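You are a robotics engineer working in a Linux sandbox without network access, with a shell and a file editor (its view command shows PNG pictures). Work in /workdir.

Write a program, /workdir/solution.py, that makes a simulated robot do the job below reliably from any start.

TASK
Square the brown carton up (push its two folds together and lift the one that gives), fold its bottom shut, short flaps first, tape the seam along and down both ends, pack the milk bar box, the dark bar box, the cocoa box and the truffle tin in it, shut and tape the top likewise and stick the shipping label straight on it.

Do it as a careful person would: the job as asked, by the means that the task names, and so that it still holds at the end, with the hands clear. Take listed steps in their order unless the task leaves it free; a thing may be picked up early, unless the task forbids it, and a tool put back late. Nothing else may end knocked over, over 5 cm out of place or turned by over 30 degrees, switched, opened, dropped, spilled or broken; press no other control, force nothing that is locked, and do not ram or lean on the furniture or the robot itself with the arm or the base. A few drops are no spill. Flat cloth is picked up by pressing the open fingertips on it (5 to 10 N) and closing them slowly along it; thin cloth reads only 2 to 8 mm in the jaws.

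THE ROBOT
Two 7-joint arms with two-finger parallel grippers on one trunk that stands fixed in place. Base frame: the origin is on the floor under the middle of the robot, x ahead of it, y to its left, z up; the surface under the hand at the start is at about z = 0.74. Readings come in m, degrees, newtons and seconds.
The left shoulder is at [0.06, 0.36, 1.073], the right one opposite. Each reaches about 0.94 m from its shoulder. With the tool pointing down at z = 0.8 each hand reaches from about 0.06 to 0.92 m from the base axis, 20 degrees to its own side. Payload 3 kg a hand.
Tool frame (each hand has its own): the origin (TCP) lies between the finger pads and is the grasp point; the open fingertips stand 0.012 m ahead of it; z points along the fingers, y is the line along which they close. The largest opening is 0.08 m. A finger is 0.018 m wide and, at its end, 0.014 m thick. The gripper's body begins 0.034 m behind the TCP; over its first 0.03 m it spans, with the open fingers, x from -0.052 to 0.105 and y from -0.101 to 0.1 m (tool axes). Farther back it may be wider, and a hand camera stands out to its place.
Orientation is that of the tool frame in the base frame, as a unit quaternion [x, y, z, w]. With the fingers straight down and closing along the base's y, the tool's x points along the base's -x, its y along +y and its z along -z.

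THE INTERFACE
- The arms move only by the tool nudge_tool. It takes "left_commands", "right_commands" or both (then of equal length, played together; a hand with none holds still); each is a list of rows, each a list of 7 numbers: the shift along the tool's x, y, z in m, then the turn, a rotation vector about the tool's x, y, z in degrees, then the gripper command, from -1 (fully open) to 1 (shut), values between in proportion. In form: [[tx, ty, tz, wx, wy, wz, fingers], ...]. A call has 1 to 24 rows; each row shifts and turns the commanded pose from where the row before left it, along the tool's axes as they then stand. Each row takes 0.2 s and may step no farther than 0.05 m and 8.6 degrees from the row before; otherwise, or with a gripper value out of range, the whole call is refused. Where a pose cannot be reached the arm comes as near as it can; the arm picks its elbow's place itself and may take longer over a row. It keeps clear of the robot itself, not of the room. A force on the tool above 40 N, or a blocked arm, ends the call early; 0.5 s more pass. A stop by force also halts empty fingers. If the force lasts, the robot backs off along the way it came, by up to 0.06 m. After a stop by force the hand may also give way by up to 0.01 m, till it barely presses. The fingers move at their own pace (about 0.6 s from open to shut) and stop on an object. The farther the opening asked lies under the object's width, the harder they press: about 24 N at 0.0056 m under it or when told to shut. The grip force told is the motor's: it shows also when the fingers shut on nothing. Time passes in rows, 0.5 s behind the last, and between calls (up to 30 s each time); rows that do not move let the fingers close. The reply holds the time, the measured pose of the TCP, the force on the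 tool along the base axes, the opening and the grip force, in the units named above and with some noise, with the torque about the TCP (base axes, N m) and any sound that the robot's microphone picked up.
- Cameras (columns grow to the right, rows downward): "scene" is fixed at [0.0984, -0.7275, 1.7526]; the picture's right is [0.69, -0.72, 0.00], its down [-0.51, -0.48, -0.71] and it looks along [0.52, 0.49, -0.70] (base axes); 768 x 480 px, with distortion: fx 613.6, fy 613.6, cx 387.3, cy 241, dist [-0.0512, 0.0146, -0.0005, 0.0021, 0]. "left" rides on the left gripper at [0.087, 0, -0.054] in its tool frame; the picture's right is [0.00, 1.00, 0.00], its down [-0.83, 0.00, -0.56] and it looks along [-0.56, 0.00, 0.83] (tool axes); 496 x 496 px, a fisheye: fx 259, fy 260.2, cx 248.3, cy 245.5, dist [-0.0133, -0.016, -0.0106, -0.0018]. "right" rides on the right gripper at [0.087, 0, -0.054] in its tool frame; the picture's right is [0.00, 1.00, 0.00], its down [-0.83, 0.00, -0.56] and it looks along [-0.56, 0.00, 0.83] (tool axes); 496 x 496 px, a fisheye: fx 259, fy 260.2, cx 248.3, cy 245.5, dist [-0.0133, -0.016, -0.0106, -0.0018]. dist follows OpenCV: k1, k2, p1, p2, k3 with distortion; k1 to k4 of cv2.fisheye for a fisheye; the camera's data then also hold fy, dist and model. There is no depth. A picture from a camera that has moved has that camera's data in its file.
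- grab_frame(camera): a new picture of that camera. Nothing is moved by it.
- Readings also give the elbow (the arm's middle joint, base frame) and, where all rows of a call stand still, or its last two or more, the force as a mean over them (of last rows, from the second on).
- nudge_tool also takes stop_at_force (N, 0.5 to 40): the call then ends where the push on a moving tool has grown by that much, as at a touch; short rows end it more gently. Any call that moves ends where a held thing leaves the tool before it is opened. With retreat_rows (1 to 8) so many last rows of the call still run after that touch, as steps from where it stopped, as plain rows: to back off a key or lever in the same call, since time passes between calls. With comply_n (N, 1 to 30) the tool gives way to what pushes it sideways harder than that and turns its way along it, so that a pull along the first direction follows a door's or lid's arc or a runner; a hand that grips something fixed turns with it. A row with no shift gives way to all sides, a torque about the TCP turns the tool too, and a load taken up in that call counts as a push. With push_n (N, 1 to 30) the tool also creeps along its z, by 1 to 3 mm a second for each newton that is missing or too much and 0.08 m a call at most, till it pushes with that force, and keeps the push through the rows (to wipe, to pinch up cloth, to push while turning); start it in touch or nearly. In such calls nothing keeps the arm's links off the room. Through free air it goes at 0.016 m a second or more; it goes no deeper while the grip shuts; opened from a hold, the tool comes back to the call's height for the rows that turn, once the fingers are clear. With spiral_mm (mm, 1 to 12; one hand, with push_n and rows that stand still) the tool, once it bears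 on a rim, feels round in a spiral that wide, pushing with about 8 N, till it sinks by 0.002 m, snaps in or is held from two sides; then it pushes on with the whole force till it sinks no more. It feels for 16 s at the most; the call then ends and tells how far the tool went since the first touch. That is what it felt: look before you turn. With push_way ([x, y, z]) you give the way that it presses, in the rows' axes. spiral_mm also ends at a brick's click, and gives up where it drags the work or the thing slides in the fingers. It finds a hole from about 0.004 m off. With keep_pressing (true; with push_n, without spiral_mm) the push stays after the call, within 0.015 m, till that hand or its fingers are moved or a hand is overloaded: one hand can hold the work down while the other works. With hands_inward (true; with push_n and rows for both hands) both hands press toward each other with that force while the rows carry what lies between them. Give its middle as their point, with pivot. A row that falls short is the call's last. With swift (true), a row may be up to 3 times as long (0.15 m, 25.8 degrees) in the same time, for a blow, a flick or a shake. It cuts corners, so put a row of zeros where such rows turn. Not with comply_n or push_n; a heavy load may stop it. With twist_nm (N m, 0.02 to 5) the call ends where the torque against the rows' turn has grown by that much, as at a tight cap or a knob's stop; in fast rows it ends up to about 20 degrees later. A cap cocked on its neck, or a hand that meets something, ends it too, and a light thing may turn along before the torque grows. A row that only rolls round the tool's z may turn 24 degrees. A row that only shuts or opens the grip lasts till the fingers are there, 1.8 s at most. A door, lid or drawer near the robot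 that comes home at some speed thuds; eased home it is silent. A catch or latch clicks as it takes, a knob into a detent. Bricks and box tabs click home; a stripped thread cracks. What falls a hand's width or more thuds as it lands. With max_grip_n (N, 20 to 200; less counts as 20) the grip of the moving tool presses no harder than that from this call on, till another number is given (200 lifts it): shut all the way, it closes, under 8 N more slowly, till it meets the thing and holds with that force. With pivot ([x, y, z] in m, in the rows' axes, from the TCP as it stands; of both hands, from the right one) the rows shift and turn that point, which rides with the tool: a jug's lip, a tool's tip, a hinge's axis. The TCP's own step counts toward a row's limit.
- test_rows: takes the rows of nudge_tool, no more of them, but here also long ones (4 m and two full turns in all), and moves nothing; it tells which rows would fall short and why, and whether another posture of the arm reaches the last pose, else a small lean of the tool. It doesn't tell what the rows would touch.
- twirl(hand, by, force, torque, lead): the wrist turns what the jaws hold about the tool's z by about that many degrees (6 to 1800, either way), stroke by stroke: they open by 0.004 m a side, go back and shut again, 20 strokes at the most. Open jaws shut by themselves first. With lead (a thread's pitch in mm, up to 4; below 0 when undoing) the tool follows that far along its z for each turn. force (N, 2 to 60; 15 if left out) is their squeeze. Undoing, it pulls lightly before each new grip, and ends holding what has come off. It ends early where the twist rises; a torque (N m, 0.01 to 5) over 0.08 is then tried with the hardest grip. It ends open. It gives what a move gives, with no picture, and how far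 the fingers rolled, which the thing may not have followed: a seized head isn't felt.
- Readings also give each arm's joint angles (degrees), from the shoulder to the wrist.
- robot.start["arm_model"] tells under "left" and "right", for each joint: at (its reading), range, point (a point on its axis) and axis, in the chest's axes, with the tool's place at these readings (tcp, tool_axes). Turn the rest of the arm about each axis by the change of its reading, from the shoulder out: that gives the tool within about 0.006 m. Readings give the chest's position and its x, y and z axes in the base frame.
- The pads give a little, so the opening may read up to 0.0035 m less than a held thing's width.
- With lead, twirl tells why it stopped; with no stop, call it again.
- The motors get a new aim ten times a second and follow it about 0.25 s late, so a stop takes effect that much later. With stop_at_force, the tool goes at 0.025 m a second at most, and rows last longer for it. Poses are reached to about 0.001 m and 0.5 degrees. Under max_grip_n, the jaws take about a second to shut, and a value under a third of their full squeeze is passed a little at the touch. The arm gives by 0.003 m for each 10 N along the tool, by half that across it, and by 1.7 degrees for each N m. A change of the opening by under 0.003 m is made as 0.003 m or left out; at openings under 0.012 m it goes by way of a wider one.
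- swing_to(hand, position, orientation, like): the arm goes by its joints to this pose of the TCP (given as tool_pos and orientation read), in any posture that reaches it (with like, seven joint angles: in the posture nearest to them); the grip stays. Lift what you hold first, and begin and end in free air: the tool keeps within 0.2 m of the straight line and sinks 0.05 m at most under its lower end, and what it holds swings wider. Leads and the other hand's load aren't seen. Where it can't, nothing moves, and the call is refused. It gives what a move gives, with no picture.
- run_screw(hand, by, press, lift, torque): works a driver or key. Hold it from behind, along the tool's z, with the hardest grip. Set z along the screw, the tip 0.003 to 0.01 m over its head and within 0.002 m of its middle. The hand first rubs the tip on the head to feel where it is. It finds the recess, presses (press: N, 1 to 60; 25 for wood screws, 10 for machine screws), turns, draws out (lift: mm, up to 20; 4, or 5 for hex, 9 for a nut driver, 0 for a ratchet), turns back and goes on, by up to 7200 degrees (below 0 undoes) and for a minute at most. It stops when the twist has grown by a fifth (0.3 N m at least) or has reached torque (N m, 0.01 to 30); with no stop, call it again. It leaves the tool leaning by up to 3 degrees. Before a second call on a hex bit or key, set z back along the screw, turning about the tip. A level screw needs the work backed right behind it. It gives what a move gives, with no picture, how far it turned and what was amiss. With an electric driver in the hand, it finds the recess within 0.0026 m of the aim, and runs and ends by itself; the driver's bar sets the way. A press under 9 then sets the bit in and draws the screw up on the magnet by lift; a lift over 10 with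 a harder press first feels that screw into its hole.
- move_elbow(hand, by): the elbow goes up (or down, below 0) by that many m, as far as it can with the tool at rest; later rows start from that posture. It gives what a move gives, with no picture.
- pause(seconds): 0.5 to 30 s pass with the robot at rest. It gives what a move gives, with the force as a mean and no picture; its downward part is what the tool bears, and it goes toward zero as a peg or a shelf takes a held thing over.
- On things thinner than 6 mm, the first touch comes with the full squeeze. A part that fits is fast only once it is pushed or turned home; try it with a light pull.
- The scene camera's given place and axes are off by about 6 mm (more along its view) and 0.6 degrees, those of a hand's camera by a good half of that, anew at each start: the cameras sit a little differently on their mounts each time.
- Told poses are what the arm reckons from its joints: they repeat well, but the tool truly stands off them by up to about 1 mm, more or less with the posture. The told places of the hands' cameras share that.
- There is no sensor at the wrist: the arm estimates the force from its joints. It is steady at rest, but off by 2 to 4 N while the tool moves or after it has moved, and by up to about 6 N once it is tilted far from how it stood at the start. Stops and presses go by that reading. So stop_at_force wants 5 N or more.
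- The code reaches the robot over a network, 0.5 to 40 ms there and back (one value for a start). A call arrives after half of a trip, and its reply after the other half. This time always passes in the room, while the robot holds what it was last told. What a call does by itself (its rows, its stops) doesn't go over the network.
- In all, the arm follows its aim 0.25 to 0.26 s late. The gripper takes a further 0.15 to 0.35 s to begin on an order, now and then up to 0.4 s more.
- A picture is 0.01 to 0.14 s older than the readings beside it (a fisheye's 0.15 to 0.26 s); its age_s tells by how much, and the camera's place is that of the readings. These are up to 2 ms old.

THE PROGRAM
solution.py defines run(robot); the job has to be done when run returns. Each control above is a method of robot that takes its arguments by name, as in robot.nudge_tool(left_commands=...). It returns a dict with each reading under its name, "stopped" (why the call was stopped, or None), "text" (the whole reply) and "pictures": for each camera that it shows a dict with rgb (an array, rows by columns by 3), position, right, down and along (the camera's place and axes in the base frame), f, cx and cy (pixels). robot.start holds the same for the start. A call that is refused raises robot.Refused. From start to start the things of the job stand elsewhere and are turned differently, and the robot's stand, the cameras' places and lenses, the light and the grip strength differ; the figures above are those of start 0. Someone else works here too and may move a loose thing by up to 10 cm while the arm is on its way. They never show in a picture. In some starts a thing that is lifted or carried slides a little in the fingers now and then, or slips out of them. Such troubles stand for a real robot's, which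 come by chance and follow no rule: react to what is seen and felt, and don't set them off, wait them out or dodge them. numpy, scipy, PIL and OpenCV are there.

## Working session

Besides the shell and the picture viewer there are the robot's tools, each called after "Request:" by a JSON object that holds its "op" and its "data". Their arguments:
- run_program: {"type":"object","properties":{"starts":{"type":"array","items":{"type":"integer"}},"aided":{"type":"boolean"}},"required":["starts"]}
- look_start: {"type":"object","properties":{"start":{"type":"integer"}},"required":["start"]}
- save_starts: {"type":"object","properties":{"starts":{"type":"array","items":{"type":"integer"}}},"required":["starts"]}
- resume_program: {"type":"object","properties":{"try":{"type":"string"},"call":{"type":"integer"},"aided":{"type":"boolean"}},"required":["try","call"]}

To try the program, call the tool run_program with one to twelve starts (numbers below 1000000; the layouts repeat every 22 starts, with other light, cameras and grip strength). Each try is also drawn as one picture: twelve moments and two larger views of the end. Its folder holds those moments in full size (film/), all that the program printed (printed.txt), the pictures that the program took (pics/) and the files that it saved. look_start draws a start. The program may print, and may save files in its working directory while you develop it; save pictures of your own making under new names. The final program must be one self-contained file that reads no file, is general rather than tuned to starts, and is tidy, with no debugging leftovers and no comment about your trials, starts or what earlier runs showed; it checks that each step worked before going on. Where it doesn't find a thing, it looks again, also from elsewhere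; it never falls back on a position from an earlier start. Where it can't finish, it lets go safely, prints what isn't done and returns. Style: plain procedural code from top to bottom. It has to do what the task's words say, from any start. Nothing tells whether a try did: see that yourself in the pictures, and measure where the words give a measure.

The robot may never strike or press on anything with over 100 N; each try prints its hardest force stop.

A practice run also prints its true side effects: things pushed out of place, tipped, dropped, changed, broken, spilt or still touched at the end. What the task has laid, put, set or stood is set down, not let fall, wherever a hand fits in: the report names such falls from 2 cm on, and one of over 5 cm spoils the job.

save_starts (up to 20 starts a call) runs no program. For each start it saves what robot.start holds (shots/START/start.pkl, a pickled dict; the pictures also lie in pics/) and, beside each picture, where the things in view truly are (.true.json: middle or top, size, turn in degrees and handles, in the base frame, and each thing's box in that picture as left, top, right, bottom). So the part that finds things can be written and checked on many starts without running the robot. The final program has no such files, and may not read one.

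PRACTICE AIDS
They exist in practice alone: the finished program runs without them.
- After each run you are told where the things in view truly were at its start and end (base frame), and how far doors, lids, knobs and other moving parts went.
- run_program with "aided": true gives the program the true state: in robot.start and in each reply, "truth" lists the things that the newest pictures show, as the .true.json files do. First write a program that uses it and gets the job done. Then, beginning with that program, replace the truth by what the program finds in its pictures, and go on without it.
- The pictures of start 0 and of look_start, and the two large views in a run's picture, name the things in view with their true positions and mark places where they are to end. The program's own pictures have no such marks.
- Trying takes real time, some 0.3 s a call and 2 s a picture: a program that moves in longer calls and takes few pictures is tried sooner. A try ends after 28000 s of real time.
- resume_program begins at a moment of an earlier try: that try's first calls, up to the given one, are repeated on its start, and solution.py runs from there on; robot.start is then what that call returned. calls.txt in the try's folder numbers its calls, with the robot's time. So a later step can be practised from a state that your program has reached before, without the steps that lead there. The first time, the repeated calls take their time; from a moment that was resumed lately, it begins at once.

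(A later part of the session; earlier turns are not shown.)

```bash
cd /workdir/dev; cat lib0.py
```

```text
import math
import numpy as np
import cv2
from scipy.spatial.transform import Rotation as Rot

S = {}
DOWN = np.array([[-1.0, 0, 0], [0, 1, 0], [0, 0, -1]])
X, Y, Z = np.eye(3)
np.set_printoptions(precision=4, suppress=True, linewidth=160)


def V(*a):
    return np.array(a, float)


def unit(v):
    v = np.asarray(v, float)
    return v / np.linalg.norm(v)


def rot(axis, deg):
    return Rot.from_rotvec(unit(axis) * math.radians(deg)).as_matrix()


def frame(z, y):
    z = unit(z)
    y = np.asarray(y, float)
    y = unit(y - z * (y @ z))
    return np.column_stack([np.cross(y, z), y, z])


def note(r):
    for h in ('left', 'right'):
        if h + '_tool_pos' in r:
            S['last'] = r
            S[h] = (np.array(r[h + '_tool_pos']), Rot.from_quat(r[h + '_orientation']).as_matrix())
    for t in r.get('truth', []) or []:
        S['truth'][t['name']] = t
    if r.get('truth'):
        S['fresh'] = [t['name'] for t in r['truth']]
    return r


def begin(robot):
    S['robot'] = robot
    S['truth'] = {}
    note(robot.start)
    S['cmd'] = {h: S[h] for h in ('left', 'right')}
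    S['grip'] = {h: (1.0 if robot.start[h + '_finger_force'] > 5 else float(np.clip(1 - robot.start[h + '_finger_gap'] / 0.04, -1, 1))) for h in ('left', 'right')}


def gap(w):
    return float(np.clip(1 - w / 0.04, -1, 1))


def path_rows(p, R, way, g, step=0.045, turn=8.0):
    rows = []
    for w in way:
        p1, R1 = np.asarray(w[0], float), w[1]
        if len(w) > 2:
            g = w[2]
        rv = Rot.from_matrix(R.T @ R1).as_rotvec()
        n = max(1, math.ceil(np.linalg.norm(p1 - p) / step), math.ceil(math.degrees(np.linalg.norm(rv)) / turn))
        d = (p1 - p) / n
        for i in range(n):
            rows.append([*map(float, R.T @ d), *map(float, np.degrees(rv / n)), float(g)])
            R = R @ Rot.from_rotvec(rv / n).as_matrix()
        p = p1
    return rows, g


def say(tag, r=None):
    r = r or S['last']
    o = '%s t=%.1f' % (tag, r['time_s'])
    for h in ('left', 'right'):
        o += ' | %s %s F%s gap %.4f/%.0f' % (h[0], np.round(r[h + '_tool_pos'], 4), np.round(r[h + '_force'], 1), r[h + '_finger_gap'], r[h + '_finger_force'])
    print(o)
    for l in r['text'].split('\n'):
        if not l.startswith(('time_s', 'left_', 'right_', 'chest', 'left joints allow', 'right joints allow')):
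            print('    >>', l[:150])


def sync(*hs):
    for h in hs or ('left', 'right'):
        S['cmd'][h] = S[h]


def move(left=None, right=None, step=0.045, turn=8.0, tag='', **kw):
    rows = {}
    for h, way in (('left', left), ('right', right)):
        if way is not None:
            rows[h], S['grip'][h] = path_rows(*S['cmd'][h], way, S['grip'][h], step, turn)
            S['cmd'][h] = (np.asarray(way[-1][0], float), way[-1][1])
    n = max(len(r) for r in rows.values())
    for h in rows:
        rows[h] += [[0, 0, 0, 0, 0, 0, rows[h][-1][6]]] * (n - len(rows[h]))
    for i in range(0, n, 24):
        r = note(S['robot'].nudge_tool(**{h + '_commands': rows[h][i:i + 24] for h in rows}, **kw))
        bad = r['stopped'] or 'out of reach' in r['text']
        if tag is not None or bad:
            say(tag, r)
        if bad:
            sync(*rows)
            break
    return r


def grip(h, g, **kw):
    S['grip'][h] = g
    r = note(S['robot'].nudge_tool(**{h + '_commands': [[0, 0, 0, 0, 0, 0, g]] * 4}, **kw))
    say('grip', r)
    return r


def swing(h, p, R, like=None):
    kw = {} if like is None else {'like': [float(a) for a in like]}
    r = note(S['robot'].swing_to(hand=h, position=[float(a) for a in p], orientation=[float(a) for a in Rot.from_matrix(R).as_quat()], **kw))
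    say('swing', r)
    S['cmd'][h] = (np.asarray(p, float), R)
    print('    q', r[h + '_joint angles'])
    return r


def look(*cams):
    for c in cams:
        r = note(S['robot'].grab_frame(camera=c))
    return r['pictures'][c]


def angles(tag=''):
    fresh = S.get('fresh', [])
    print(tag, 'ANG', ' '.join('%s=%.0f' % (''.join(w[0] for w in n.split()[2:]).upper() if 'back' not in n else 'K' + ''.join(w[0] for w in n.split()[3:]).upper(), t['now']) for n, t in sorted(S['truth'].items()) if 'now' in t and n in fresh),
          [(S['truth'][n]['centre'], S['truth'][n]['yaw'], S['truth'][n]['tilt']) for n in ('brown carton', 'red tape gun') if n in fresh])


def cam_pose(target, along, dist, y):
    along = unit(along)
    F = frame(along, y)
    C = np.column_stack([np.cross([0, 1, 0], unit([-0.56, 0, 0.83])), [0, 1, 0], unit([-0.56, 0, 0.83])])
    R = F @ C.T
    return np.asarray(target) - along * dist - R @ V(0.087, 0, -0.054), R


def hand_in_gun(g=24, xg=-0.045, zg=0.0):
    s, c = math.sin(math.radians(g)), math.cos(math.radians(g))
    return V(xg, -0.016, zg), frame(V(s, 0, -c), -Y)


def gun_pose(roller, s, e):
    e = math.radians(e)
    gx = -(math.cos(e) * s + math.sin(e) * Z)
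    gy = -math.sin(e) * s + math.cos(e) * Z
    G = np.column_stack([gx, gy, np.cross(gx, gy)])
    return roller - G @ V(.1415, -.0505, 0), G


def FT(h, tag=''):
    r = S['last']
    print(tag, 't=%.1f' % r['time_s'], h, np.round(r[h + '_tool_pos'], 4), 'F', np.round(r[h + '_force'], 1), 'T', np.round(r[h + '_wrist_torque'], 2), 'gap %.4f' % r[h + '_finger_gap'], np.round(r[h + '_joint angles']).astype(int).tolist(), r['stopped'] or '')


def fold_poses(c, yaw, a, tau, below=0.012, off=0.0):
    """hands at the two folds; c = front wall centre on the table when tau = 0"""
    G = rot(Z, yaw)
    a, tau = math.radians(a), math.radians(tau)
    t = 0.0036
    p0 = V(-0.11, t * max(math.cos(tau), math.cos(math.pi - a + tau) * -1 if tau > 0.3 else 0))
    p1 = p0 + 0.22 * V(math.cos(tau), math.sin(tau))
    p2 = p0 + 0.15 * V(-math.cos(a - tau), math.sin(a - tau))
    o = t * max(math.sin(a - tau), math.sin(tau)) + off
    out = []
    for sg, u, w in ((1, p1[0] + o, p1[1] - t + 0.001), (-1, p2[0] - o, max(0.001, p2[1] - below))):
        R = frame(-Z, sg * G[:, 0])
        out.append((c + G[:, 1] * u + Z * w - R @ V(-0.009, 0, 0.012), R))
    return out


def both(ps, **kw):
    return move(left=[p[0] for p in ps], right=[p[1] for p in ps], **kw)


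def fine(a, b, step=0.03, turn=6.0):
    n = 1
    for (p, R), (q, Q) in zip(a, b):
        n = max(n, math.ceil(np.linalg.norm(p - q) / step), math.ceil(Rot.from_matrix(R.T @ Q).magnitude() / math.radians(turn)))
    return [[(p + (q - p) * k / n, R @ Rot.from_rotvec(Rot.from_matrix(R.T @ Q).as_rotvec() * k / n).as_matrix()) for (p, R), (q, Q) in zip(a, b)] for k in range(1, n + 1)]


def angles(tag=''):
    fresh = S.get('fresh', [])
    sh = lambda n: ''.join('K' if w == 'back' else w[0].upper() for w in n.split()[2:4])
    print(tag, 'ANG', ' '.join('%s=%.0f' % (sh(n), t['now']) for n, t in sorted(S['truth'].items()) if 'now' in t and n in fresh),
          [(S['truth'][n]['centre'], S['truth'][n]['yaw'], S['truth'][n]['tilt']) for n in ('brown carton', 'red tape gun') if n in fresh])


def say(tag, r=None):
    r = r or S['last']
    o = '%s t=%.0f' % (tag, r['time_s'])
    for h in ('left', 'right'):
        o += ' |%s %s F%s g%.1f' % (h[0], ' '.join('%.3f' % a for a in r[h + '_tool_pos']), np.round(r[h + '_force']).astype(int).tolist(), r[h + '_finger_gap'] * 1000)
    print(o)
    for l in r['text'].split('\n'):
        if not l.startswith(('time_s', 'left_', 'right_', 'chest', 'left joints allow', 'right joints allow')):
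            print('    >>', l[:170])


def brief(tag=''):
    look('scene')
    T = S['truth']; f = S['fresh']
    a = [T[n]['now'] if 'back' not in n else 180 - T[n]['now'] for n in f if n.endswith('wall')]
    c = T['brown carton'] if 'brown carton' in f else None
    r = S['last']
    print(tag, 'a', a[:1], c and (c['centre'], c['yaw'], c['tilt']), 'F', np.round(r['left_force']).astype(int).tolist(), np.round(r['right_force']).astype(int).tolist(), 'z %.4f %.4f' % (r['left_tool_pos'][2], r['right_tool_pos'][2]))


def lying(c, yaw, a):
    G = rot(Z, yaw); a = math.radians(a)
    K = np.column_stack([-G[:, 1], Z, -G[:, 0]])
    return c + K @ V(0.075 * math.cos(a), 0.0036 + 0.075 * math.sin(a), 0), K


def standing(xy, yaw):
    G = rot(Z, yaw)
    return V(xy[0], xy[1], 0.74 + 0.126), np.column_stack([-G[:, 1], G[:, 0], Z])


def on(F, p, R):
    return F[0] + F[1] @ p, F[1] @ R


def flap_pinch(side, a, u, lean=0, cam=None, depth=0.012, bend=0):
    """carton frame; side +1 back flap, -1 front flap; u along the flap from its middle; bend>0 outward"""
    a = math.radians(a)
    hinge = V(side * 0.075 * math.cos(a) + u, side * 0.075 * math.sin(a), 0.051)
    B = rot(X, -side * bend)
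    cam = cam or (1 if u > 0 else -1)
    R = rot(Y, cam * lean) @ frame(-Z, -cam * Y)
    return hinge + B @ V(0, side * 0.0018, 0.075 - depth), B @ R


def flaps(tag=''):
    T = S['truth']; f = S['fresh']
    sh = lambda n: ''.join('K' if w == 'back' else w[0].upper() for w in n.split()[2:4])
    c = T['brown carton'] if 'brown carton' in f else None
    r = S['last']
    print(tag, ' '.join('%s=%.0f' % (sh(n), t['now']) for n, t in sorted(T.items()) if 'now' in t and n in f), c and (c['centre'], c['yaw'], c['tilt']), 'F', np.round(r['left_force']).astype(int).tolist(), np.round(r['right_force']).astype(int).tolist(), 'g %.1f %.1f' % (r['left_finger_gap'] * 1e3, r['right_finger_gap'] * 1e3))


def see(tag='', cam='scene'):
    look(cam); flaps(tag)


def work(xy, psi, up=False):
    return V(xy[0], xy[1], 0.74 + (0.053 if up else 0.126)), rot(Z, psi)


def flap_push(n, th, r, lean, slide=0.0):
    n = np.asarray(n, float)
    hinge = n * 0.112 + Z * 0.047 if abs(n[0]) > 0.5 else n * 0.0767 + Z * 0.051
    th, lean = math.radians(th), math.radians(lean)
    d, m = -math.sin(th) * n + math.cos(th) * Z, math.cos(th) * n + math.sin(th) * Z
    z, x = -math.cos(lean) * Z - math.sin(lean) * n, math.cos(lean) * n - math.sin(lean) * Z
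    tip = hinge + r * d + m * (0.0018 + 0.009 * abs(x @ m))
    if th < 0:
        tip += x * max(0, 0.009 - (tip - hinge - 0.075 * d - 0.0018 * m) @ x)
    return tip - z * 0.012 + np.cross(Z, n) * slide, np.column_stack([x, np.cross(z, x), z])


def push_pose(n, th, lean, r0=0.056, r1=0.045, slide=0.0):
    """finger side against the outer face of the flap whose outward normal is n, th = fold angle"""
    n = np.asarray(n, float)
    hinge = n * 0.112 + Z * 0.047 if abs(n[0]) > 0.5 else n * 0.0767 + Z * 0.051
    r = float(np.interp(th, [45, 120], [r0, r1]))
    t, l = math.radians(th), math.radians(lean)
    d, m = -math.sin(t) * n + math.cos(t) * Z, math.cos(t) * n + math.sin(t) * Z
    z, x = -math.cos(l) * Z - math.sin(l) * n, math.cos(l) * n - math.sin(l) * Z
    tip = hinge + r * d + m * (0.0018 + 0.009 * abs(x @ m))
    if th < 0:
        tip = hinge + r * Z + n * (0.0108 - 0.075 * math.sin(t)) - Z * 0.1 * (1 - math.cos(t)) * 0
    return tip - z * 0.012 + np.cross(Z, n) * slide, np.column_stack([x, np.cross(z, x), z])


def tape_point(d, press=0.0):
    """roller centre (u, w) at arc position d from the far top edge; d < 0 on the far wall"""
    r = 0.012 - press
    U, W, q = 0.1136, 0.0528, 0.012 * math.pi / 2
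    if d < 0:
        return V(U + r, 0, W + d)
    if d < q:
        return V(U + r * math.cos(d / 0.012), 0, W + r * math.sin(d / 0.012))
    d -= q
    if d < 2 * U:
        return V(U - d, 0, W + r)
    d -= 2 * U
    if d < q:
        return V(-U - r * math.sin(d / 0.012), 0, W + r * math.cos(d / 0.012))
    return V(-U - r, 0, W - (d - q))


def tape_hand(F, d, e, press=0.0, g=24):
    hp, hR = hand_in_gun(g)
    o, G = gun_pose(F[0] + F[1] @ tape_point(d, press), -F[1][:, 0], e)
    return o + G @ hp, G @ hR
```

```bash
cd /workdir/dev; for f in e11 e13 e15 e16 e18; do echo "#### $f"; cat $f.py; done
```

```text
#### e11

def run(robot):
    begin(robot)
    T = S['truth']['brown carton']
    c = V(*T['centre']); c[2] = 0.74
    yaw = T['yaw'] + 90
    c1, yaw1 = V(0.655, -0.215, 0.74), 0
    def press(c, yaw, z):
        G = rot(Z, yaw); return c - G[:, 1] * 0.075 + Z * (z + 0.012), G @ DOWN
    move(right=[press(c, yaw, 0.05), press(c, yaw, 0.02)], tag=None)
    move(right=[press(c, yaw, 0.0)], stop_at_force=6, tag='touch')
    z = S['right'][0][2] - 0.752 - 0.003
    move(right=[press(c, yaw, z)], tag='press')
    move(right=[press(c1, yaw1, z)], step=0.01, turn=2, tag='drag')
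    move(right=[press(c1, yaw1, 0.06)], tag=None)
    look('scene'); angles()
    T = S['truth']['brown carton']
    c = V(*T['centre']); c[2] = 0.74
    yaw = T['yaw'] + 90
    up = lambda ps, z: [(p + Z * z, R) for p, R in ps]
    P = fold_poses(c, yaw, 0, 0, off=0.011)
    both([up(P, 0.08), up(P, 0.008)], tag=None)
    low = lambda ps: [(ps[0][0] - Z * 0.0007, ps[0][1]), (ps[1][0] + Z * 0.001, ps[1][1])]
    both([low(P), low(fold_poses(c, yaw, 0, 0))], step=0.003, tag='in')
    e2 = rot(Z, yaw) @ Y
    (pl, RL), (pr, RR) = low(fold_poses(c, yaw, 0, 0))
    for d in (0.005, 0.008):
        both([[(pl - e2 * d, RL), (pr + e2 * d, RR)]], step=0.002, tag='squeeze')
    for h in (0.012, 0.03, 0.052):
        both([[(pl - e2 * d, RL), (pr + e2 * d + Z * h, RR)]], step=0.002, tag='lift')
        look('scene'); angles()
    both([fold_poses(c, yaw, a, max(0, a - 47)) for a in np.linspace(24, 96, 25)], tag='96')
    look('scene'); angles()
    c2, yaw2 = V(0.68, -0.22, 0.74), 30
    both([fold_poses(c + (c2 - c) * k + Z * 0.004, yaw + (yaw2 - yaw) * k, 96, 49) for k in np.linspace(0, 1, 10)], tag='yaw')
    look('scene'); angles()
    both([fold_poses(c2, yaw2, a, max(0, a - 49)) for a in np.linspace(96, 70, 10)], tag='70')
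    look('scene'); angles()
    both([fold_poses(c2, yaw2, a, max(0, a - 49)) for a in np.linspace(70, 45, 10)], tag='45')
    look('scene'); angles()
    P = fold_poses(c2, yaw2, 40, 0, off=0.015)
    both([P], tag=None)
    both([up(P, 0.15)], tag='up')
    look('scene'); angles()
    robot.pause(seconds=10)
    look('scene'); angles()
#### e13

def run(robot):
    begin(robot)
    c, yaw = V(0.661, -0.215, 0.74), 1
    def pop(a):
        d = np.interp(a, [8, 26], [0.0165, 0.002])
        (pl, RL), (pr, RR) = fold_poses(c, yaw, a, 0, off=-d + 0.0036 * 0, below=0.007)
        return [(pl - Z * 0.0007, RL), (pr, RR)]
    both([pop(2)], step=0.002, tag='sq')
    both([pop(a) for a in np.linspace(2, 26, 24)], tag='26'); brief()
    both([fold_poses(c, yaw, a, max(0, a - 47), off=-0.001) for a in np.linspace(26, 60, 12)], tag='60'); brief()
    both([fold_poses(c, yaw, a, max(0, a - 47), off=-0.001) for a in np.linspace(60, 96, 12)], tag='96'); brief()
    c2, yaw2 = V(0.68, -0.22, 0.74), 30
    both([fold_poses(c + (c2 - c) * k + Z * 0.003, yaw + (yaw2 - yaw) * k, 96, 49, off=-0.001) for k in np.linspace(0, 1, 10)], tag='yaw'); brief()
    both([fold_poses(c2, yaw2, a, max(0, a - 49), off=-0.001) for a in np.linspace(96, 70, 10)], tag='70'); brief()
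    both([fold_poses(c2, yaw2, a, max(0, a - 49)) for a in np.linspace(70, 45, 10)], tag='45'); brief()
    P = fold_poses(c2, yaw2, 40, 0, off=0.015)
    both([P], tag=None)
    both([[(p + Z * 0.15, R) for p, R in P]], tag=None); brief()
    robot.pause(seconds=10); brief()
#### e15

def run(robot):
    begin(robot)
    a = 41
    F0 = lying(V(0.678, -0.221, 0.74), 30, a)
    u = -0.075 * math.cos(math.radians(a))
    g = flap_pinch(1, a, u, cam=-1)
    p, R = on(F0, *flap_pinch(1, a, u, cam=-1, bend=12))
    p = on(F0, *g)[0]
    move(left=[(V(0.6, 0.1, 1.0), S['left'][1])], tag=None)
    swing('right', p - R[:, 2] * 0.07 + Z * 0.06, R, like=[-37, 27, 18, 151, 129, 82, -93])
    move(right=[(p - R[:, 2] * 0.05, R, gap(0.05)), (p, R)], step=0.02, tag='in')
    grip('right', 1); see()
    C = V(0.67, -0.21)
    F1 = standing(C, 45)
    way = []
    for k in np.linspace(0, 1, 16)[1:]:
        K = rot(Z, 15 * k) @ rot(-F0[1][:, 0], 90 * k) @ F0[1]
        o = F0[0] + (F1[0] - F0[0]) * k
        th = math.radians(90 * k)
        o[2] = 0.74 + 0.127 * math.sin(th) + (0.075 * math.sin(math.radians(a)) + 0.004) * math.cos(th) + 0.012
        way.append(on((o, K), *g))
    move(right=way, tag='up'); see()
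    move(right=[on(F1, *g)], step=0.003, tag='down'); see()
    grip('right', gap(0.03))
    p, R = S['cmd']['right']
    move(right=[(p + Z * 0.06, R)], tag=None); see('', 'right'); see()
    for n in S['fresh']:
        if n.startswith('brown'): print(n, {k: v for k, v in S['truth'][n].items() if k in ('pivot', 'centre')})
#### e16

def run(robot):
    begin(robot)
    F = standing(V(0.670, -0.2245), 45)
    two = lambda a, F=F, **k: [on(F, *flap_pinch(1, a, -0.075, lean=22, **k)), on(F, *flap_pinch(-1, a, 0.075, lean=22, **k))]
    (pl, RL), (pr, RR) = two(50.3)
    move(right=[(pr + Z * 0.07, S['right'][1])], tag=None)
    swing('right', pr - RR[:, 2] * 0.06, RR, like=[0, 20, 0, 100, 0, 50, -120])
    move(left=[(pl - RL[:, 2] * 0.06, RL, gap(0.03))], tag='over')
    both([[(pl, RL), (pr, RR)]], step=0.02, tag='in')
    S['grip'] = {'left': 1, 'right': 1}
    both([two(50.3)] * 5, tag='grip'); see()
    G = (F[0] + Z * 0.004, F[1])
    a0 = 50.3
    for a1 in (100, 130, 145, 155, 165):
        both([two(a, G) for a in np.linspace(a0, a1, max(4, int((a1 - a0) / 3)))], tag=None); see(a1)
        a0 = a1
    robot.pause(seconds=10)
    both([two(a, G) for a in np.linspace(a0, 88, 22)] + [two(88)], tag=None); see(88)
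    S['grip'] = {'left': gap(0.06), 'right': gap(0.06)}
    both([two(88)] * 5, tag=None); see('open')
#### e18

def run(robot):
    begin(robot)
    two = lambda a, F, **k: [on(F, *flap_pinch(1, a, -0.075, lean=22, **k)), on(F, *flap_pinch(-1, a, 0.075, lean=22, **k))]
    F = standing(V(0.670, -0.2245), 45); G = (F[0] + Z * 0.004, F[1])
    S['cmd']['left'], S['cmd']['right'] = two(130, G)
    both([two(133, G), two(135, G)] + [two(135, G)] * 10, tag=None)
    both([two(a, G) for a in np.linspace(135, 90, 12)], tag=None)
    F1 = standing(V(0.655, -0.205), 70)
    both([two(90, (G[0] + (F1[0] - F[0]) * k, rot(Z, 25 * k) @ G[1])) for k in np.linspace(0, 1, 8)] + [two(90, F1)], tag=None)
    F = F1
    both([two(90, F, bend=b) for b in np.linspace(0, 62, 12)], tag='bend')
    both([two(90, F, bend=b) for b in np.linspace(62, 30, 6)], tag=None)
    S['grip'] = {'left': gap(0.04), 'right': gap(0.04)}
    P = two(90, F, bend=30)
    both([P] * 5 + [[(p - R[:, 2] * 0.06, R) for p, R in P]], tag=None); see('open')
    S['grip'] = {'left': gap(0.05), 'right': gap(0.05)}
    short = lambda th, r: [on(F, *flap_push(-X, th, r, 20)), on(F, *flap_push(X, th, r, 0))]
    up = lambda ps, z: [(p + Z * z, R) for p, R in ps]
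    both(fine([S['cmd']['left'], S['cmd']['right']], up(short(-15, 0.062), 0.04)), tag='over')
    both([short(-15, 0.062)], step=0.02, tag='down'); see()
    t0 = -15
    rr = lambda t: np.interp(t, [30, 130], [0.062, 0.045])
    for t1 in (45, 90, 115, 135):
        r = both([short(t, rr(t)) for t in np.linspace(t0, t1, int((t1 - t0) / 5) + 1)], tag=None); see(t1)
        if r['stopped']: return
        t0 = t1
    both([short(t, 0.045) for t in np.linspace(135, 60, 8)] + [up(short(60, 0.045), 0.07)], tag=None); see('back'); see('', 'right')
```

```bash
cd /workdir/dev; for f in e9 e20 e21 e22 e23 e24 e25 e27 e28; do echo "#### $f"; cat $f.py; done; cat kin.py; cat cam.py; cat sv.py; cat mont.py
```

```text
#### e9

def run(robot):
    begin(robot)
    look('right')
    T = S['truth']['red tape gun']
    print(T)
    o, G = V(*T['centre']), rot(Z, T['yaw'])
    print(G[:, 0])
    if G[0, 0] < 0: G = rot(Z, 180) @ G
    hp, hR = hand_in_gun()
    H = lambda o, G: (o + G @ hp, G @ hR)
    p, R = H(o, G)
    swing('right', p + Z * 0.12, R, like=[-20, 50, 5, 95, -20, 30, -170])
    move(right=[(p - R[:, 2] * 0.06, R, gap(0.06)), (p, R)], step=0.02, tag='down')
    grip('right', 1)
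    move(right=[(p + Z * 0.15, R)], step=0.02, tag='lift')
    FT('right')
    look('scene', 'right'); print(S['truth']['red tape gun'])
    s = rot(Z, 170) @ X
    a = V(0.80, -0.34, 0.753 + 0.012)
    move(right=[H(*gun_pose(a + Z * 0.1, s, 70))], tag='upright')
    FT('right')
    c = V(*S['truth']['brown carton']['centre'])
    RL = frame(-Z, X)
    move(left=[(V(0.72, -0.15, 0.85), RL)], tag=None)
    move(left=[(V(0.72, -0.15, 0.775), RL)], tag=None)
    move(left=[(V(0.72, -0.15, 0.75), RL)], stop_at_force=8, tag='press')
    look('scene', 'left', 'right'); print(S['truth']['red tape gun'])
#### e20

def run(robot):
    begin(robot)
    F = work(V(0.655, -0.205), -20)
    S['grip'] = {'left': -1, 'right': gap(0.06)}
    ln = lambda t: np.interp(t, [5, 70], [0, 30])
    long = lambda n, th: on(F, *push_pose(n, th, ln(th), r0=0.058, r1=0.03))
    up = lambda ps, z: [(p + Z * z, R) for p, R in ps]
    hold = lambda w: on(F, V(0, 0.05, w + 0.012), frame(-Z, X))
    both([up([S['cmd']['left'], S['cmd']['right']], 0.02)], tag=None)
    mid = [on(F, *flap_push(unit(V(-1, 1, 0)), -45, 0.062, 20)), on(F, *flap_push(unit(V(1, -1, 0)), -45, 0.062, 10))]
    P = [hold(0.14), up([long(-Y, -45)], 0.035)[0]]
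    both(fine([S['cmd']['left'], S['cmd']['right']], up(mid, 0.07)) + fine(up(mid, 0.07), P), tag='over')
    both([[hold(0.09), long(-Y, -45)]], step=0.02, tag='down')
    move(left=[hold(0.044)], step=0.01, tag='hold'); see(); see('', 'left')
    t0 = -45
    for t1 in (0, 20, 45, 70, 90):
        r = move(right=[long(-Y, t) for t in np.linspace(t0, t1, int((t1 - t0) / 5) + 1)], tag=None); see(t1)
        if r['stopped']: return
        t0 = t1
    p, R = S['cmd']['right']
    move(right=[(p - Z * 0.002, R)], tag='press')
    S['grip']['left'] = gap(0.06)
    move(left=[hold(0.14), up([long(Y, -45)], 0.035)[0], long(Y, -45)], step=0.03, tag='round'); see()
    t0 = -45
    for t1 in (0, 20, 45, 90):
        r = move(left=[long(Y, t) for t in np.linspace(t0, t1, int((t1 - t0) / 5) + 1)], tag=None); see(t1)
        if r['stopped']: return
        t0 = t1
    robot.pause(seconds=2)
    both([[long(Y, t), long(-Y, t)] for t in np.linspace(90, 20, 8)] + [up([long(Y, 20), long(-Y, 20)], 0.05)], tag=None); see('back'); see('', 'right')
#### e21

def run(robot):
    begin(robot)
    F = work(V(0.651, -0.2065), -20)
    S['grip'] = {'left': gap(0.06), 'right': gap(0.06)}
    hold = lambda w: on(F, V(-0.08, 0, w) + rot(Y, -25) @ V(0, 0, 0.0158), rot(Y, -25) @ DOWN)
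    o, G = V(0.819, -0.595, 0.769), rot(Z, -14)
    hp, hR = hand_in_gun()
    p, R = o + G @ hp, G @ hR
    move(right=[(V(0.62, -0.45, 1.03), S['right'][1])], tag=None)
    move(left=[hold(0.14), hold(0.11)], tag=None)
    move(left=[hold(0.0505)], step=0.008, tag='hold'); see()
    swing('right', p + Z * 0.12, R, like=[-20, 50, 5, 95, -20, 30, -170])
    move(right=[(p - R[:, 2] * 0.06, R, gap(0.06)), (p, R)], step=0.02, tag='down')
    grip('right', 1)
    move(right=[(p + Z * 0.15, R)], step=0.02, tag='lift')
    P = tape_hand(F, -0.05, 84, press=-0.02)
    swing('right', P[0] + V(-0.03, -0.12, 0), P[1], like=[-1, 31, -2, 91, 78, 64, -117])
    move(right=[P], tag='at'); FT('right')
    look('scene', 'right', 'left'); print(S['truth'].get('red tape gun'), gun_pose(F[0] + F[1] @ tape_point(-0.05, -0.02), -F[1][:, 0], 84))
#### e22

def run(robot):
    begin(robot)
    F = work(V(0.650, -0.207), -20)
    hold = lambda w: on(F, V(-0.08, 0, w) + rot(Y, -25) @ V(0, 0, 0.0158), rot(Y, -25) @ DOWN)
    S['grip']['left'] = gap(0.03)
    move(left=[hold(0.052), hold(0.047)], step=0.001, tag='hold'); see()
    for pr in (-0.005, 0, 0.002, 0.004, 0.006):
        move(right=[tape_hand(F, -0.05, 84, press=pr)], step=0.004, tag=None); FT('right', pr)
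    see('', 'right')
    for d in (-0.04, -0.02, 0):
        move(right=[tape_hand(F, d, 84, press=pr)], step=0.005, tag=None); FT('right', d)
    see('', 'right')
    move(right=[tape_hand(F, d, 84, press=pr) for d in np.linspace(0, 0.02, 8)], tag=None); FT('right', d)
    for d in (0.03, 0.05, 0.08):
        move(right=[tape_hand(F, d, 84, press=pr)], step=0.005, tag=None); FT('right', d)
    see('', 'right'); see('', 'left'); see()
#### e23

def run(robot):
    begin(robot)
    F = work(V(0.650, -0.207), -20)
    pr = lambda d: np.interp(d, [0, 0.012, 0.03, 0.04], [0.006, -0.001, -0.001, 0.0015])
    move(right=[tape_hand(F, d, 84, press=pr(d)) for d in np.linspace(0, 0.02, 8)], tag=None); FT('right')
    for d in (0.03, 0.04, 0.06, 0.09):
        move(right=[tape_hand(F, d, 84, press=pr(d))], step=0.005, tag=None); FT('right', d)
    see('', 'right'); see('', 'left'); see()
    p, R = S['cmd']['right']
    for z in (0.01, 0.03, 0.06):
        move(right=[(p + Z * z, R)], step=0.005, tag=None); FT('right', z)
    see('', 'left'); see()
#### e24

def run(robot):
    begin(robot)
    F = work(V(0.648, -0.207), -20)
    hold = lambda w: on(F, V(-0.08, 0, w) + rot(Y, -25) @ V(0, 0, 0.0158), rot(Y, -25) @ DOWN)
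    Rs = rot(X, -35) @ frame(-Z, X)
    side = lambda w, v=0.055: on(F, V(-0.03, v, w + 0.005) - Rs[:, 2] * 0.012, Rs)
    S['grip']['left'] = gap(0.03)
    move(left=[hold(0.075)], step=0.01, tag='up'); see()
    S['grip']['left'] = gap(0.06)
    p, R = hold(0.08)
    move(left=[(p + F[1][:, 1] * 0.10, R), side(0.08, 0.09), side(0.06)], tag=None)
    move(left=[side(0.049)], step=0.004, tag='side'); see()
    for d, e in ((0.13, 72), (0.18, 58), (0.23, 44)):
        move(right=[tape_hand(F, d, e, press=0.003)], step=0.008, turn=2, tag=None); FT('right', d)
    see('', 'left')
    pr = lambda d: np.interp(d, [0.24, 0.25, 0.265, 0.275], [0.003, 0, 0, 0.005])
    move(right=[tape_hand(F, d, 40, press=pr(d)) for d in np.linspace(0.235, 0.275, 12)], tag=None); FT('right')
    for d in (0.295, 0.315):
        move(right=[tape_hand(F, d, 40, press=0.005)], step=0.005, tag=None); FT('right', d)
    see('', 'left')
    for e in (48, 56, 64, 72):
        r = move(right=[tape_hand(F, d, e, press=0.005)], turn=2, tag=e); FT('right', e); see('', 'left')
#### e25

def run(robot):
    begin(robot)
    F = work(V(0.648, -0.207), -20)
    p, R = tape_hand(F, 0.315, 48, press=-0.012)
    move(right=[(p, R), (p + Z * 0.10, R)], step=0.02, tag='off')
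    move(left=[(S['left'][0] + V(0, 0.03, 0.03), S['left'][1]), (V(0.55, 0.15, 1.0), DOWN)], tag=None)
    P = tape_hand(F, 0.1, 75, press=-0.06)
    move(right=[P], tag='mid'); FT('right')
    o, G = V(0.819, -0.595, 0.769), rot(Z, -14)
    hp, hR = hand_in_gun()
    p, R = o + G @ hp, G @ hR
    swing('right', p + Z * 0.15, R, like=[-20, 50, 5, 95, -20, 30, -170])
    move(right=[(p + Z * 0.02, R)], tag=None)
    move(right=[(p, R)], step=0.004, tag='down')
    grip('right', gap(0.06))
    move(right=[(p - R[:, 2] * 0.1, R)], tag=None)
    see(); print(S['truth']['red tape gun'])
    p, R = cam_pose(F[0] + F[1] @ V(-0.113, 0, 0.02), F[1] @ V(1, -0.1, -0.6), 0.2, Y)
    move(left=[(p, R)], tag='look'); look('left')
    p, R = cam_pose(F[0] + F[1] @ V(0.113, 0, 0.02), F[1] @ V(-0.5, 0.6, -0.6), 0.2, -X)
    swing('right', p, R); look('right'); look('scene')
#### e27

def run(robot):
    begin(robot)
    F = work(V(0.648, -0.207), -20)
    p, R = S['left']
    sh = F[1][:, 0] * 0.05
    F2 = (F[0] + sh, F[1])
    move(left=[(p - Z * 0.003, R)], tag=None)
    both([[(p - Z * 0.003 + sh * k, R), tape_hand((F[0] + sh * k, F[1]), 0.18, 58, press=0.001)] for k in np.linspace(0, 1, 12)], tag='drag'); see()
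    F = F2
    move(right=[tape_hand(F, 0.23, 25, press=0.005)], step=0.008, turn=2, tag=None); FT('right')
    move(right=[tape_hand(F, d, 20, press=0.004) for d in np.linspace(0.235, 0.275, 16)], tag=None); FT('right')
    for d in (0.295, 0.315):
        move(right=[tape_hand(F, d, 20, press=0.005)], step=0.005, tag=None); FT('right', d)
    for e in (30, 36, 40, 43, 46, 49, 52):
        r = move(right=[tape_hand(F, d, e, press=0.005)], turn=2, tag=None); FT('right', e)
        if 'snap' in r['text']: print('snap'); break
    p, R = tape_hand(F, 0.315, e, press=-0.015)
    move(right=[(p, R), (p + Z * 0.10, R), (p + V(0.1, -0.25, 0.1), R)], step=0.03, tag='off')
    p, R = cam_pose(F[0] + F[1] @ V(-0.113, 0, 0.02), F[1] @ V(1, -0.1, -0.6), 0.17, Y)
    move(left=[(S['left'][0] + V(0, 0.03, 0.03), S['left'][1]), (V(0.55, 0.0, 1.0), DOWN), (p, R)], tag='look'); look('left')
#### e28

def run(robot):
    begin(robot)
    F = work(V(0.650, -0.207), -20)
    for pr in (0.002, 0.003, 0.004, 0.005, 0.006):
        move(right=[tape_hand(F, -0.056, 84, press=-0.005)], step=0.02, tag=None)
        move(right=[tape_hand(F, -0.056, 84, press=pr), tape_hand(F, -0.048, 84, press=pr)], step=0.003, tag=None); FT('right', pr)
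        p, R = S['cmd']['right']
        print('   dev', np.round(F[1].T @ (S['right'][0] - p) * 1000, 1), np.round(F[1].T @ Rot.from_matrix(S['right'][1] @ R.T).as_rotvec() * 57.3, 2))
        move(right=[tape_hand(F, -0.048, 84, press=-0.01), tape_hand(F, -0.085, 84, press=-0.045)], step=0.02, tag=None); look('right')
    for pr in (0.006, 0.009, 0.012, 0.016, 0.02, 0.03, 0.01, -0.01):
        move(right=[tape_hand(F, -0.03, 84, press=pr)], step=0.005, tag=None); FT('right', pr)
        p, R = S['cmd']['right']
        print('   dev', np.round(F[1].T @ (S['right'][0] - p) * 1000, 1), np.round(F[1].T @ Rot.from_matrix(S['right'][1] @ R.T).as_rotvec() * 57.3, 2))
    look('right'); print(S['truth']['red tape gun'], gun_pose(F[0] + F[1] @ tape_point(-0.03, -0.01), -F[1][:, 0], 84)[0])
import pickle, numpy as np, math
from scipy.spatial.transform import Rotation as Rot
AM = pickle.load(open('/workdir/shots/0/start.pkl','rb'))['arm_model']
CH = np.array([0,0,1.073])
def rv(a,t):
    K=np.array([[0,-a[2],a[1]],[a[2],0,-a[0]],[-a[1],a[0],0]])
    return np.eye(3)+math.sin(t)*K+(1-math.cos(t))*K@K
M={}
for h in AM:
    m=AM[h]; ax=np.array(m['axis']); ax/=np.linalg.norm(ax,axis=1)[:,None]
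    M[h]=(np.array(m['at']),np.array(m['point']),ax,np.array(m['tcp']),Rot.from_matrix(np.array(m['tool_axes']).T).as_matrix(),np.array(m['range']))
def fk(h,q):
    at,pt,ax,tcp,ta,rg=M[h]
    R=np.eye(3); t=np.zeros(3); P=[];A=[]
    for i in range(7):
        P.append(R@pt[i]+t+CH); A.append(R@ax[i])
        Ri=rv(ax[i],math.radians(q[i]-at[i]))
        t=t+R@(pt[i]-Ri@pt[i]); R=R@Ri
    return R@tcp+t+CH,R@ta,np.array(P),np.array(A)
def ik(h,p,R,q0,it=80,margin=3,null=0.0):
    rg=M[h][5]; q=np.array(q0,float); lo,hi=rg[:,0]+margin,rg[:,1]-margin
    for k in range(it):
        pp,RR,P,A=fk(h,q)
        e=np.r_[p-pp,0.3*Rot.from_matrix(R@RR.T).as_rotvec()]
        if np.linalg.norm(e)<2e-4 and (null==0 or k>20): return q,0.0
        J=np.vstack([np.cross(A,pp-P).T,0.3*A.T])
        free=np.ones(7,bool)
        for _ in range(3):
            Jf=J*free
            Ji=Jf.T@np.linalg.inv(Jf@Jf.T+2e-4*np.eye(6))
            dq=Ji@e
            if null and k<20:
                z=-(q-(lo+hi)/2)/(hi-lo)*2; z=np.sign(z)*np.abs(z)**3*null
                dq+=(np.eye(7)-Ji@Jf)@(z*free)
            dq=np.degrees(dq); s=np.abs(dq).max()
            if s>12: dq*=12/s
            bad=((q+dq<lo)&(q<=lo+1e-6))|((q+dq>hi)&(q>=hi-1e-6))
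            if not (bad&free).any(): break
            free&=~bad
        q=np.clip(q+dq,lo,hi)
    return q,float(np.linalg.norm(e))
def marg(h,q):
    rg=M[h][5]; return float(np.minimum(q-rg[:,0],rg[:,1]-q).min())
def ik_all(h,p,R,n=20,seed=0):
    rs=np.random.RandomState(seed); rg=M[h][5]; out=[]
    for k in range(n):
        q0=M[h][0]+rs.randn(7)*[40,25,50,25,80,35,90] if k else M[h][0]
        q,e=ik(h,p,R,np.clip(q0,rg[:,0]+5,rg[:,1]-5),null=0.3)
        if e==0: out.append(q)
    return sorted(out,key=lambda q:-marg(h,q))
def follow(h,poses,q0):
    qs=[];q=q0;worst=0
    for p,R in poses:
        q,e=ik(h,p,R,q,null=0.05); qs.append(q); worst=max(worst,e)
    return np.array(qs),worst
def interp(a,b,n=8):
    rv_=Rot.from_matrix(a[1].T@b[1]).as_rotvec()
    return [(a[0]+(b[0]-a[0])*k/n,a[1]@Rot.from_rotvec(rv_*k/n).as_matrix()) for k in range(1,n+1)]
def check(h,P,n=10,m=8,q0=None):
    path=[P[0]]
    for a,b in zip(P,P[1:]): path+=interp(a,b,m)
    best=None
    for q in ([np.array(q0,float)] if q0 is not None else ik_all(h,*P[0],n=n)[:4]):
        qs,w=follow(h,path,q)
        mm=min(marg(h,x) for x in qs); jump=np.abs(np.diff(qs,axis=0)).max() if len(qs)>1 else 0
        if best is None or (w>0,jump>35,-mm)<best[0]: best=((w>0,jump>35,-mm),w,mm,jump,qs)
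    if best is None: return 'none'
    return 'w%.3f m%.0f j%.0f %s %s'%(best[1],best[2],best[3],np.round(best[4][0]).astype(int).tolist(),np.round(best[4][-1]).astype(int).tolist())
import json, numpy as np, cv2
def load(f):
    c=json.load(open(f[:-4]+'.json'))
    for k in ('position','right','down','along','dist'): c[k]=np.array(c[k],float)
    c['rgb']=cv2.imread(f)[:,:,::-1].copy()
    return c
def project(c,P):
    d=np.asarray(P,float)-c['position']
    x,y,z=d@c['right'],d@c['down'],d@c['along']
    k=c['dist']
    if c['model']=='fisheye':
        r=np.hypot(x,y)+1e-12; t=np.arctan2(r,z); t2=t*t
        s=t*(1+t2*(k[0]+t2*(k[1]+t2*(k[2]+t2*k[3]))))/r
        u,v=x*s,y*s
        bad=t>1.25
    else:
        bad=z<0.02; z=np.maximum(z,0.02)
        a,b=x/z,y/z; r2=a*a+b*b; s=1+r2*(k[0]+r2*(k[1]+r2*k[4]))
        u=a*s+2*k[2]*a*b+k[3]*(r2+2*a*a); v=b*s+k[2]*(r2+2*b*b)+2*k[3]*a*b
        bad=bad|(r2>2)
    return np.stack([np.where(bad,-1e3,c['f']*u+c['cx']),np.where(bad,-1e3,c['fy']*v+c['cy'])],-1)
def ray(c,uv):
    uv=np.asarray(uv,float)
    u=(uv[...,0]-c['cx'])/c['f']; v=(uv[...,1]-c['cy'])/c['fy']; k=c['dist']
    if c['model']=='fisheye':
        r=np.hypot(u,v)+1e-12; t=r.copy()
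        for _ in range(12):
            t2=t*t; t=np.minimum(r/(1+t2*(k[0]+t2*(k[1]+t2*(k[2]+t2*k[3])))),1.4)
        x,y,z=np.sin(t)*u/r,np.sin(t)*v/r,np.cos(t)
    else:
        a,b=u.copy(),v.copy()
        for _ in range(10):
            r2=a*a+b*b; s=1+r2*(k[0]+r2*(k[1]+r2*k[4]))
            a,b=(u-2*k[2]*a*b-k[3]*(r2+2*a*a))/s,(v-k[2]*(r2+2*b*b)-2*k[3]*a*b)/s
        n=np.sqrt(a*a+b*b+1); x,y,z=a/n,b/n,1/n
    return x[...,None]*c['right']+y[...,None]*c['down']+z[...,None]*c['along']
def hit(c,uv,p0,n=(0,0,1)):
    d=ray(c,uv); n=np.array(n,float)
    t=((np.asarray(p0)-c['position'])@n)/(d@n)
    return c['position']+d*t[...,None]
def ortho(c,o,ax,ay,xr,yr,res,grid=0.0,gamma=1.0):
    xs=np.arange(xr[0],xr[1],res); ys=np.arange(yr[1],yr[0],-res)
    P=np.asarray(o)+xs[None,:,None]*np.asarray(ax)+ys[:,None,None]*np.asarray(ay)
    uv=project(c,P).astype(np.float32)
    im=cv2.remap(c['rgb'],uv[...,0],uv[...,1],cv2.INTER_CUBIC)[:,:,::-1].copy()
    im=(255*(im/255.)**gamma).astype(np.uint8)
    if grid:
        ov=im.copy()
        for x in np.arange(np.ceil(xr[0]/grid),xr[1]/grid)*grid:
            u=int(round((x-xr[0])/res)); cv2.line(ov,(u,0),(u,im.shape[0]),(255,255,0),1)
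            cv2.putText(im,'%d'%round(x*1000),(u+1,12),cv2.FONT_HERSHEY_SIMPLEX,0.4,(0,255,255),1);cv2.putText(ov,'%d'%round(x*1000),(u+1,12),cv2.FONT_HERSHEY_SIMPLEX,0.4,(0,255,255),1)
        for y in np.arange(np.ceil(yr[0]/grid),yr[1]/grid)*grid:
            v=int(round((yr[1]-y)/res)); cv2.line(ov,(0,v),(im.shape[1],v),(255,255,0),1)
            cv2.putText(im,'%d'%round(y*1000),(1,v-2),cv2.FONT_HERSHEY_SIMPLEX,0.4,(0,255,255),1);cv2.putText(ov,'%d'%round(y*1000),(1,v-2),cv2.FONT_HERSHEY_SIMPLEX,0.4,(0,255,255),1)
        im=cv2.addWeighted(im,0.7,ov,0.3,0)
    return im
def tri(cs,uvs):
    A=np.zeros((3,3));b=np.zeros(3)
    for c,uv in zip(cs,uvs):
        d=ray(c,np.array(uv,float)); Q=np.eye(3)-np.outer(d,d); A+=Q; b+=Q@c['position']
    return np.linalg.solve(A,b)
import mont,glob,cv2,sys
run=sys.argv[1]; n=int(sys.argv[2]); box=[int(a) for a in sys.argv[3:6]] or [250,130,248]
f=[x for x in sorted(glob.glob('/workdir/runs/%s*/pics/*.png'%run),key=lambda x:int(x.split('/')[-1].split('_')[0]))][-n:]
ims=[]
for x in f:
    im=cv2.imread(x)
    if 'scene' in x: im=cv2.resize(im[box[1]:box[1]+box[2],box[0]:box[0]+box[2]],(496,496),interpolation=cv2.INTER_CUBIC)
    cv2.putText(im,x.split('/')[-1][:-4],(5,16),cv2.FONT_HERSHEY_SIMPLEX,0.5,(0,255,255),1)
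    ims.append(im)
mont.mont(ims,'/workdir/pics/m.png',min(n,3) if n!=4 else 2)
import sys, cv2, numpy as np
def mont(files, out, cols=2, scale=1.0, crop=None):
    ims=[]
    for f in files:
        im=cv2.imread(f) if isinstance(f,str) else f
        if crop: im=im[crop[1]:crop[3],crop[0]:crop[2]]
        im=cv2.resize(im,None,fx=scale,fy=scale,interpolation=cv2.INTER_CUBIC if scale>1 else cv2.INTER_AREA)
        if isinstance(f,str): cv2.putText(im,f.split('/')[-1][:-4],(5,16),cv2.FONT_HERSHEY_SIMPLEX,0.5,(0,255,255),1)
        ims.append(im)
    H=max(i.shape[0] for i in ims); W=max(i.shape[1] for i in ims)
    rows=(len(ims)+cols-1)//cols
    m=np.zeros((rows*H,cols*W,3),np.uint8)
    for k,im in enumerate(ims):
        m[(k//cols)*H:(k//cols)*H+im.shape[0],(k%cols)*W:(k%cols)*W+im.shape[1]]=im
    cv2.imwrite(out,m)
if __name__=='__main__':
    mont(sys.argv[3:], '/workdir/pics/m.png', int(sys.argv[1]), float(sys.argv[2]))
```

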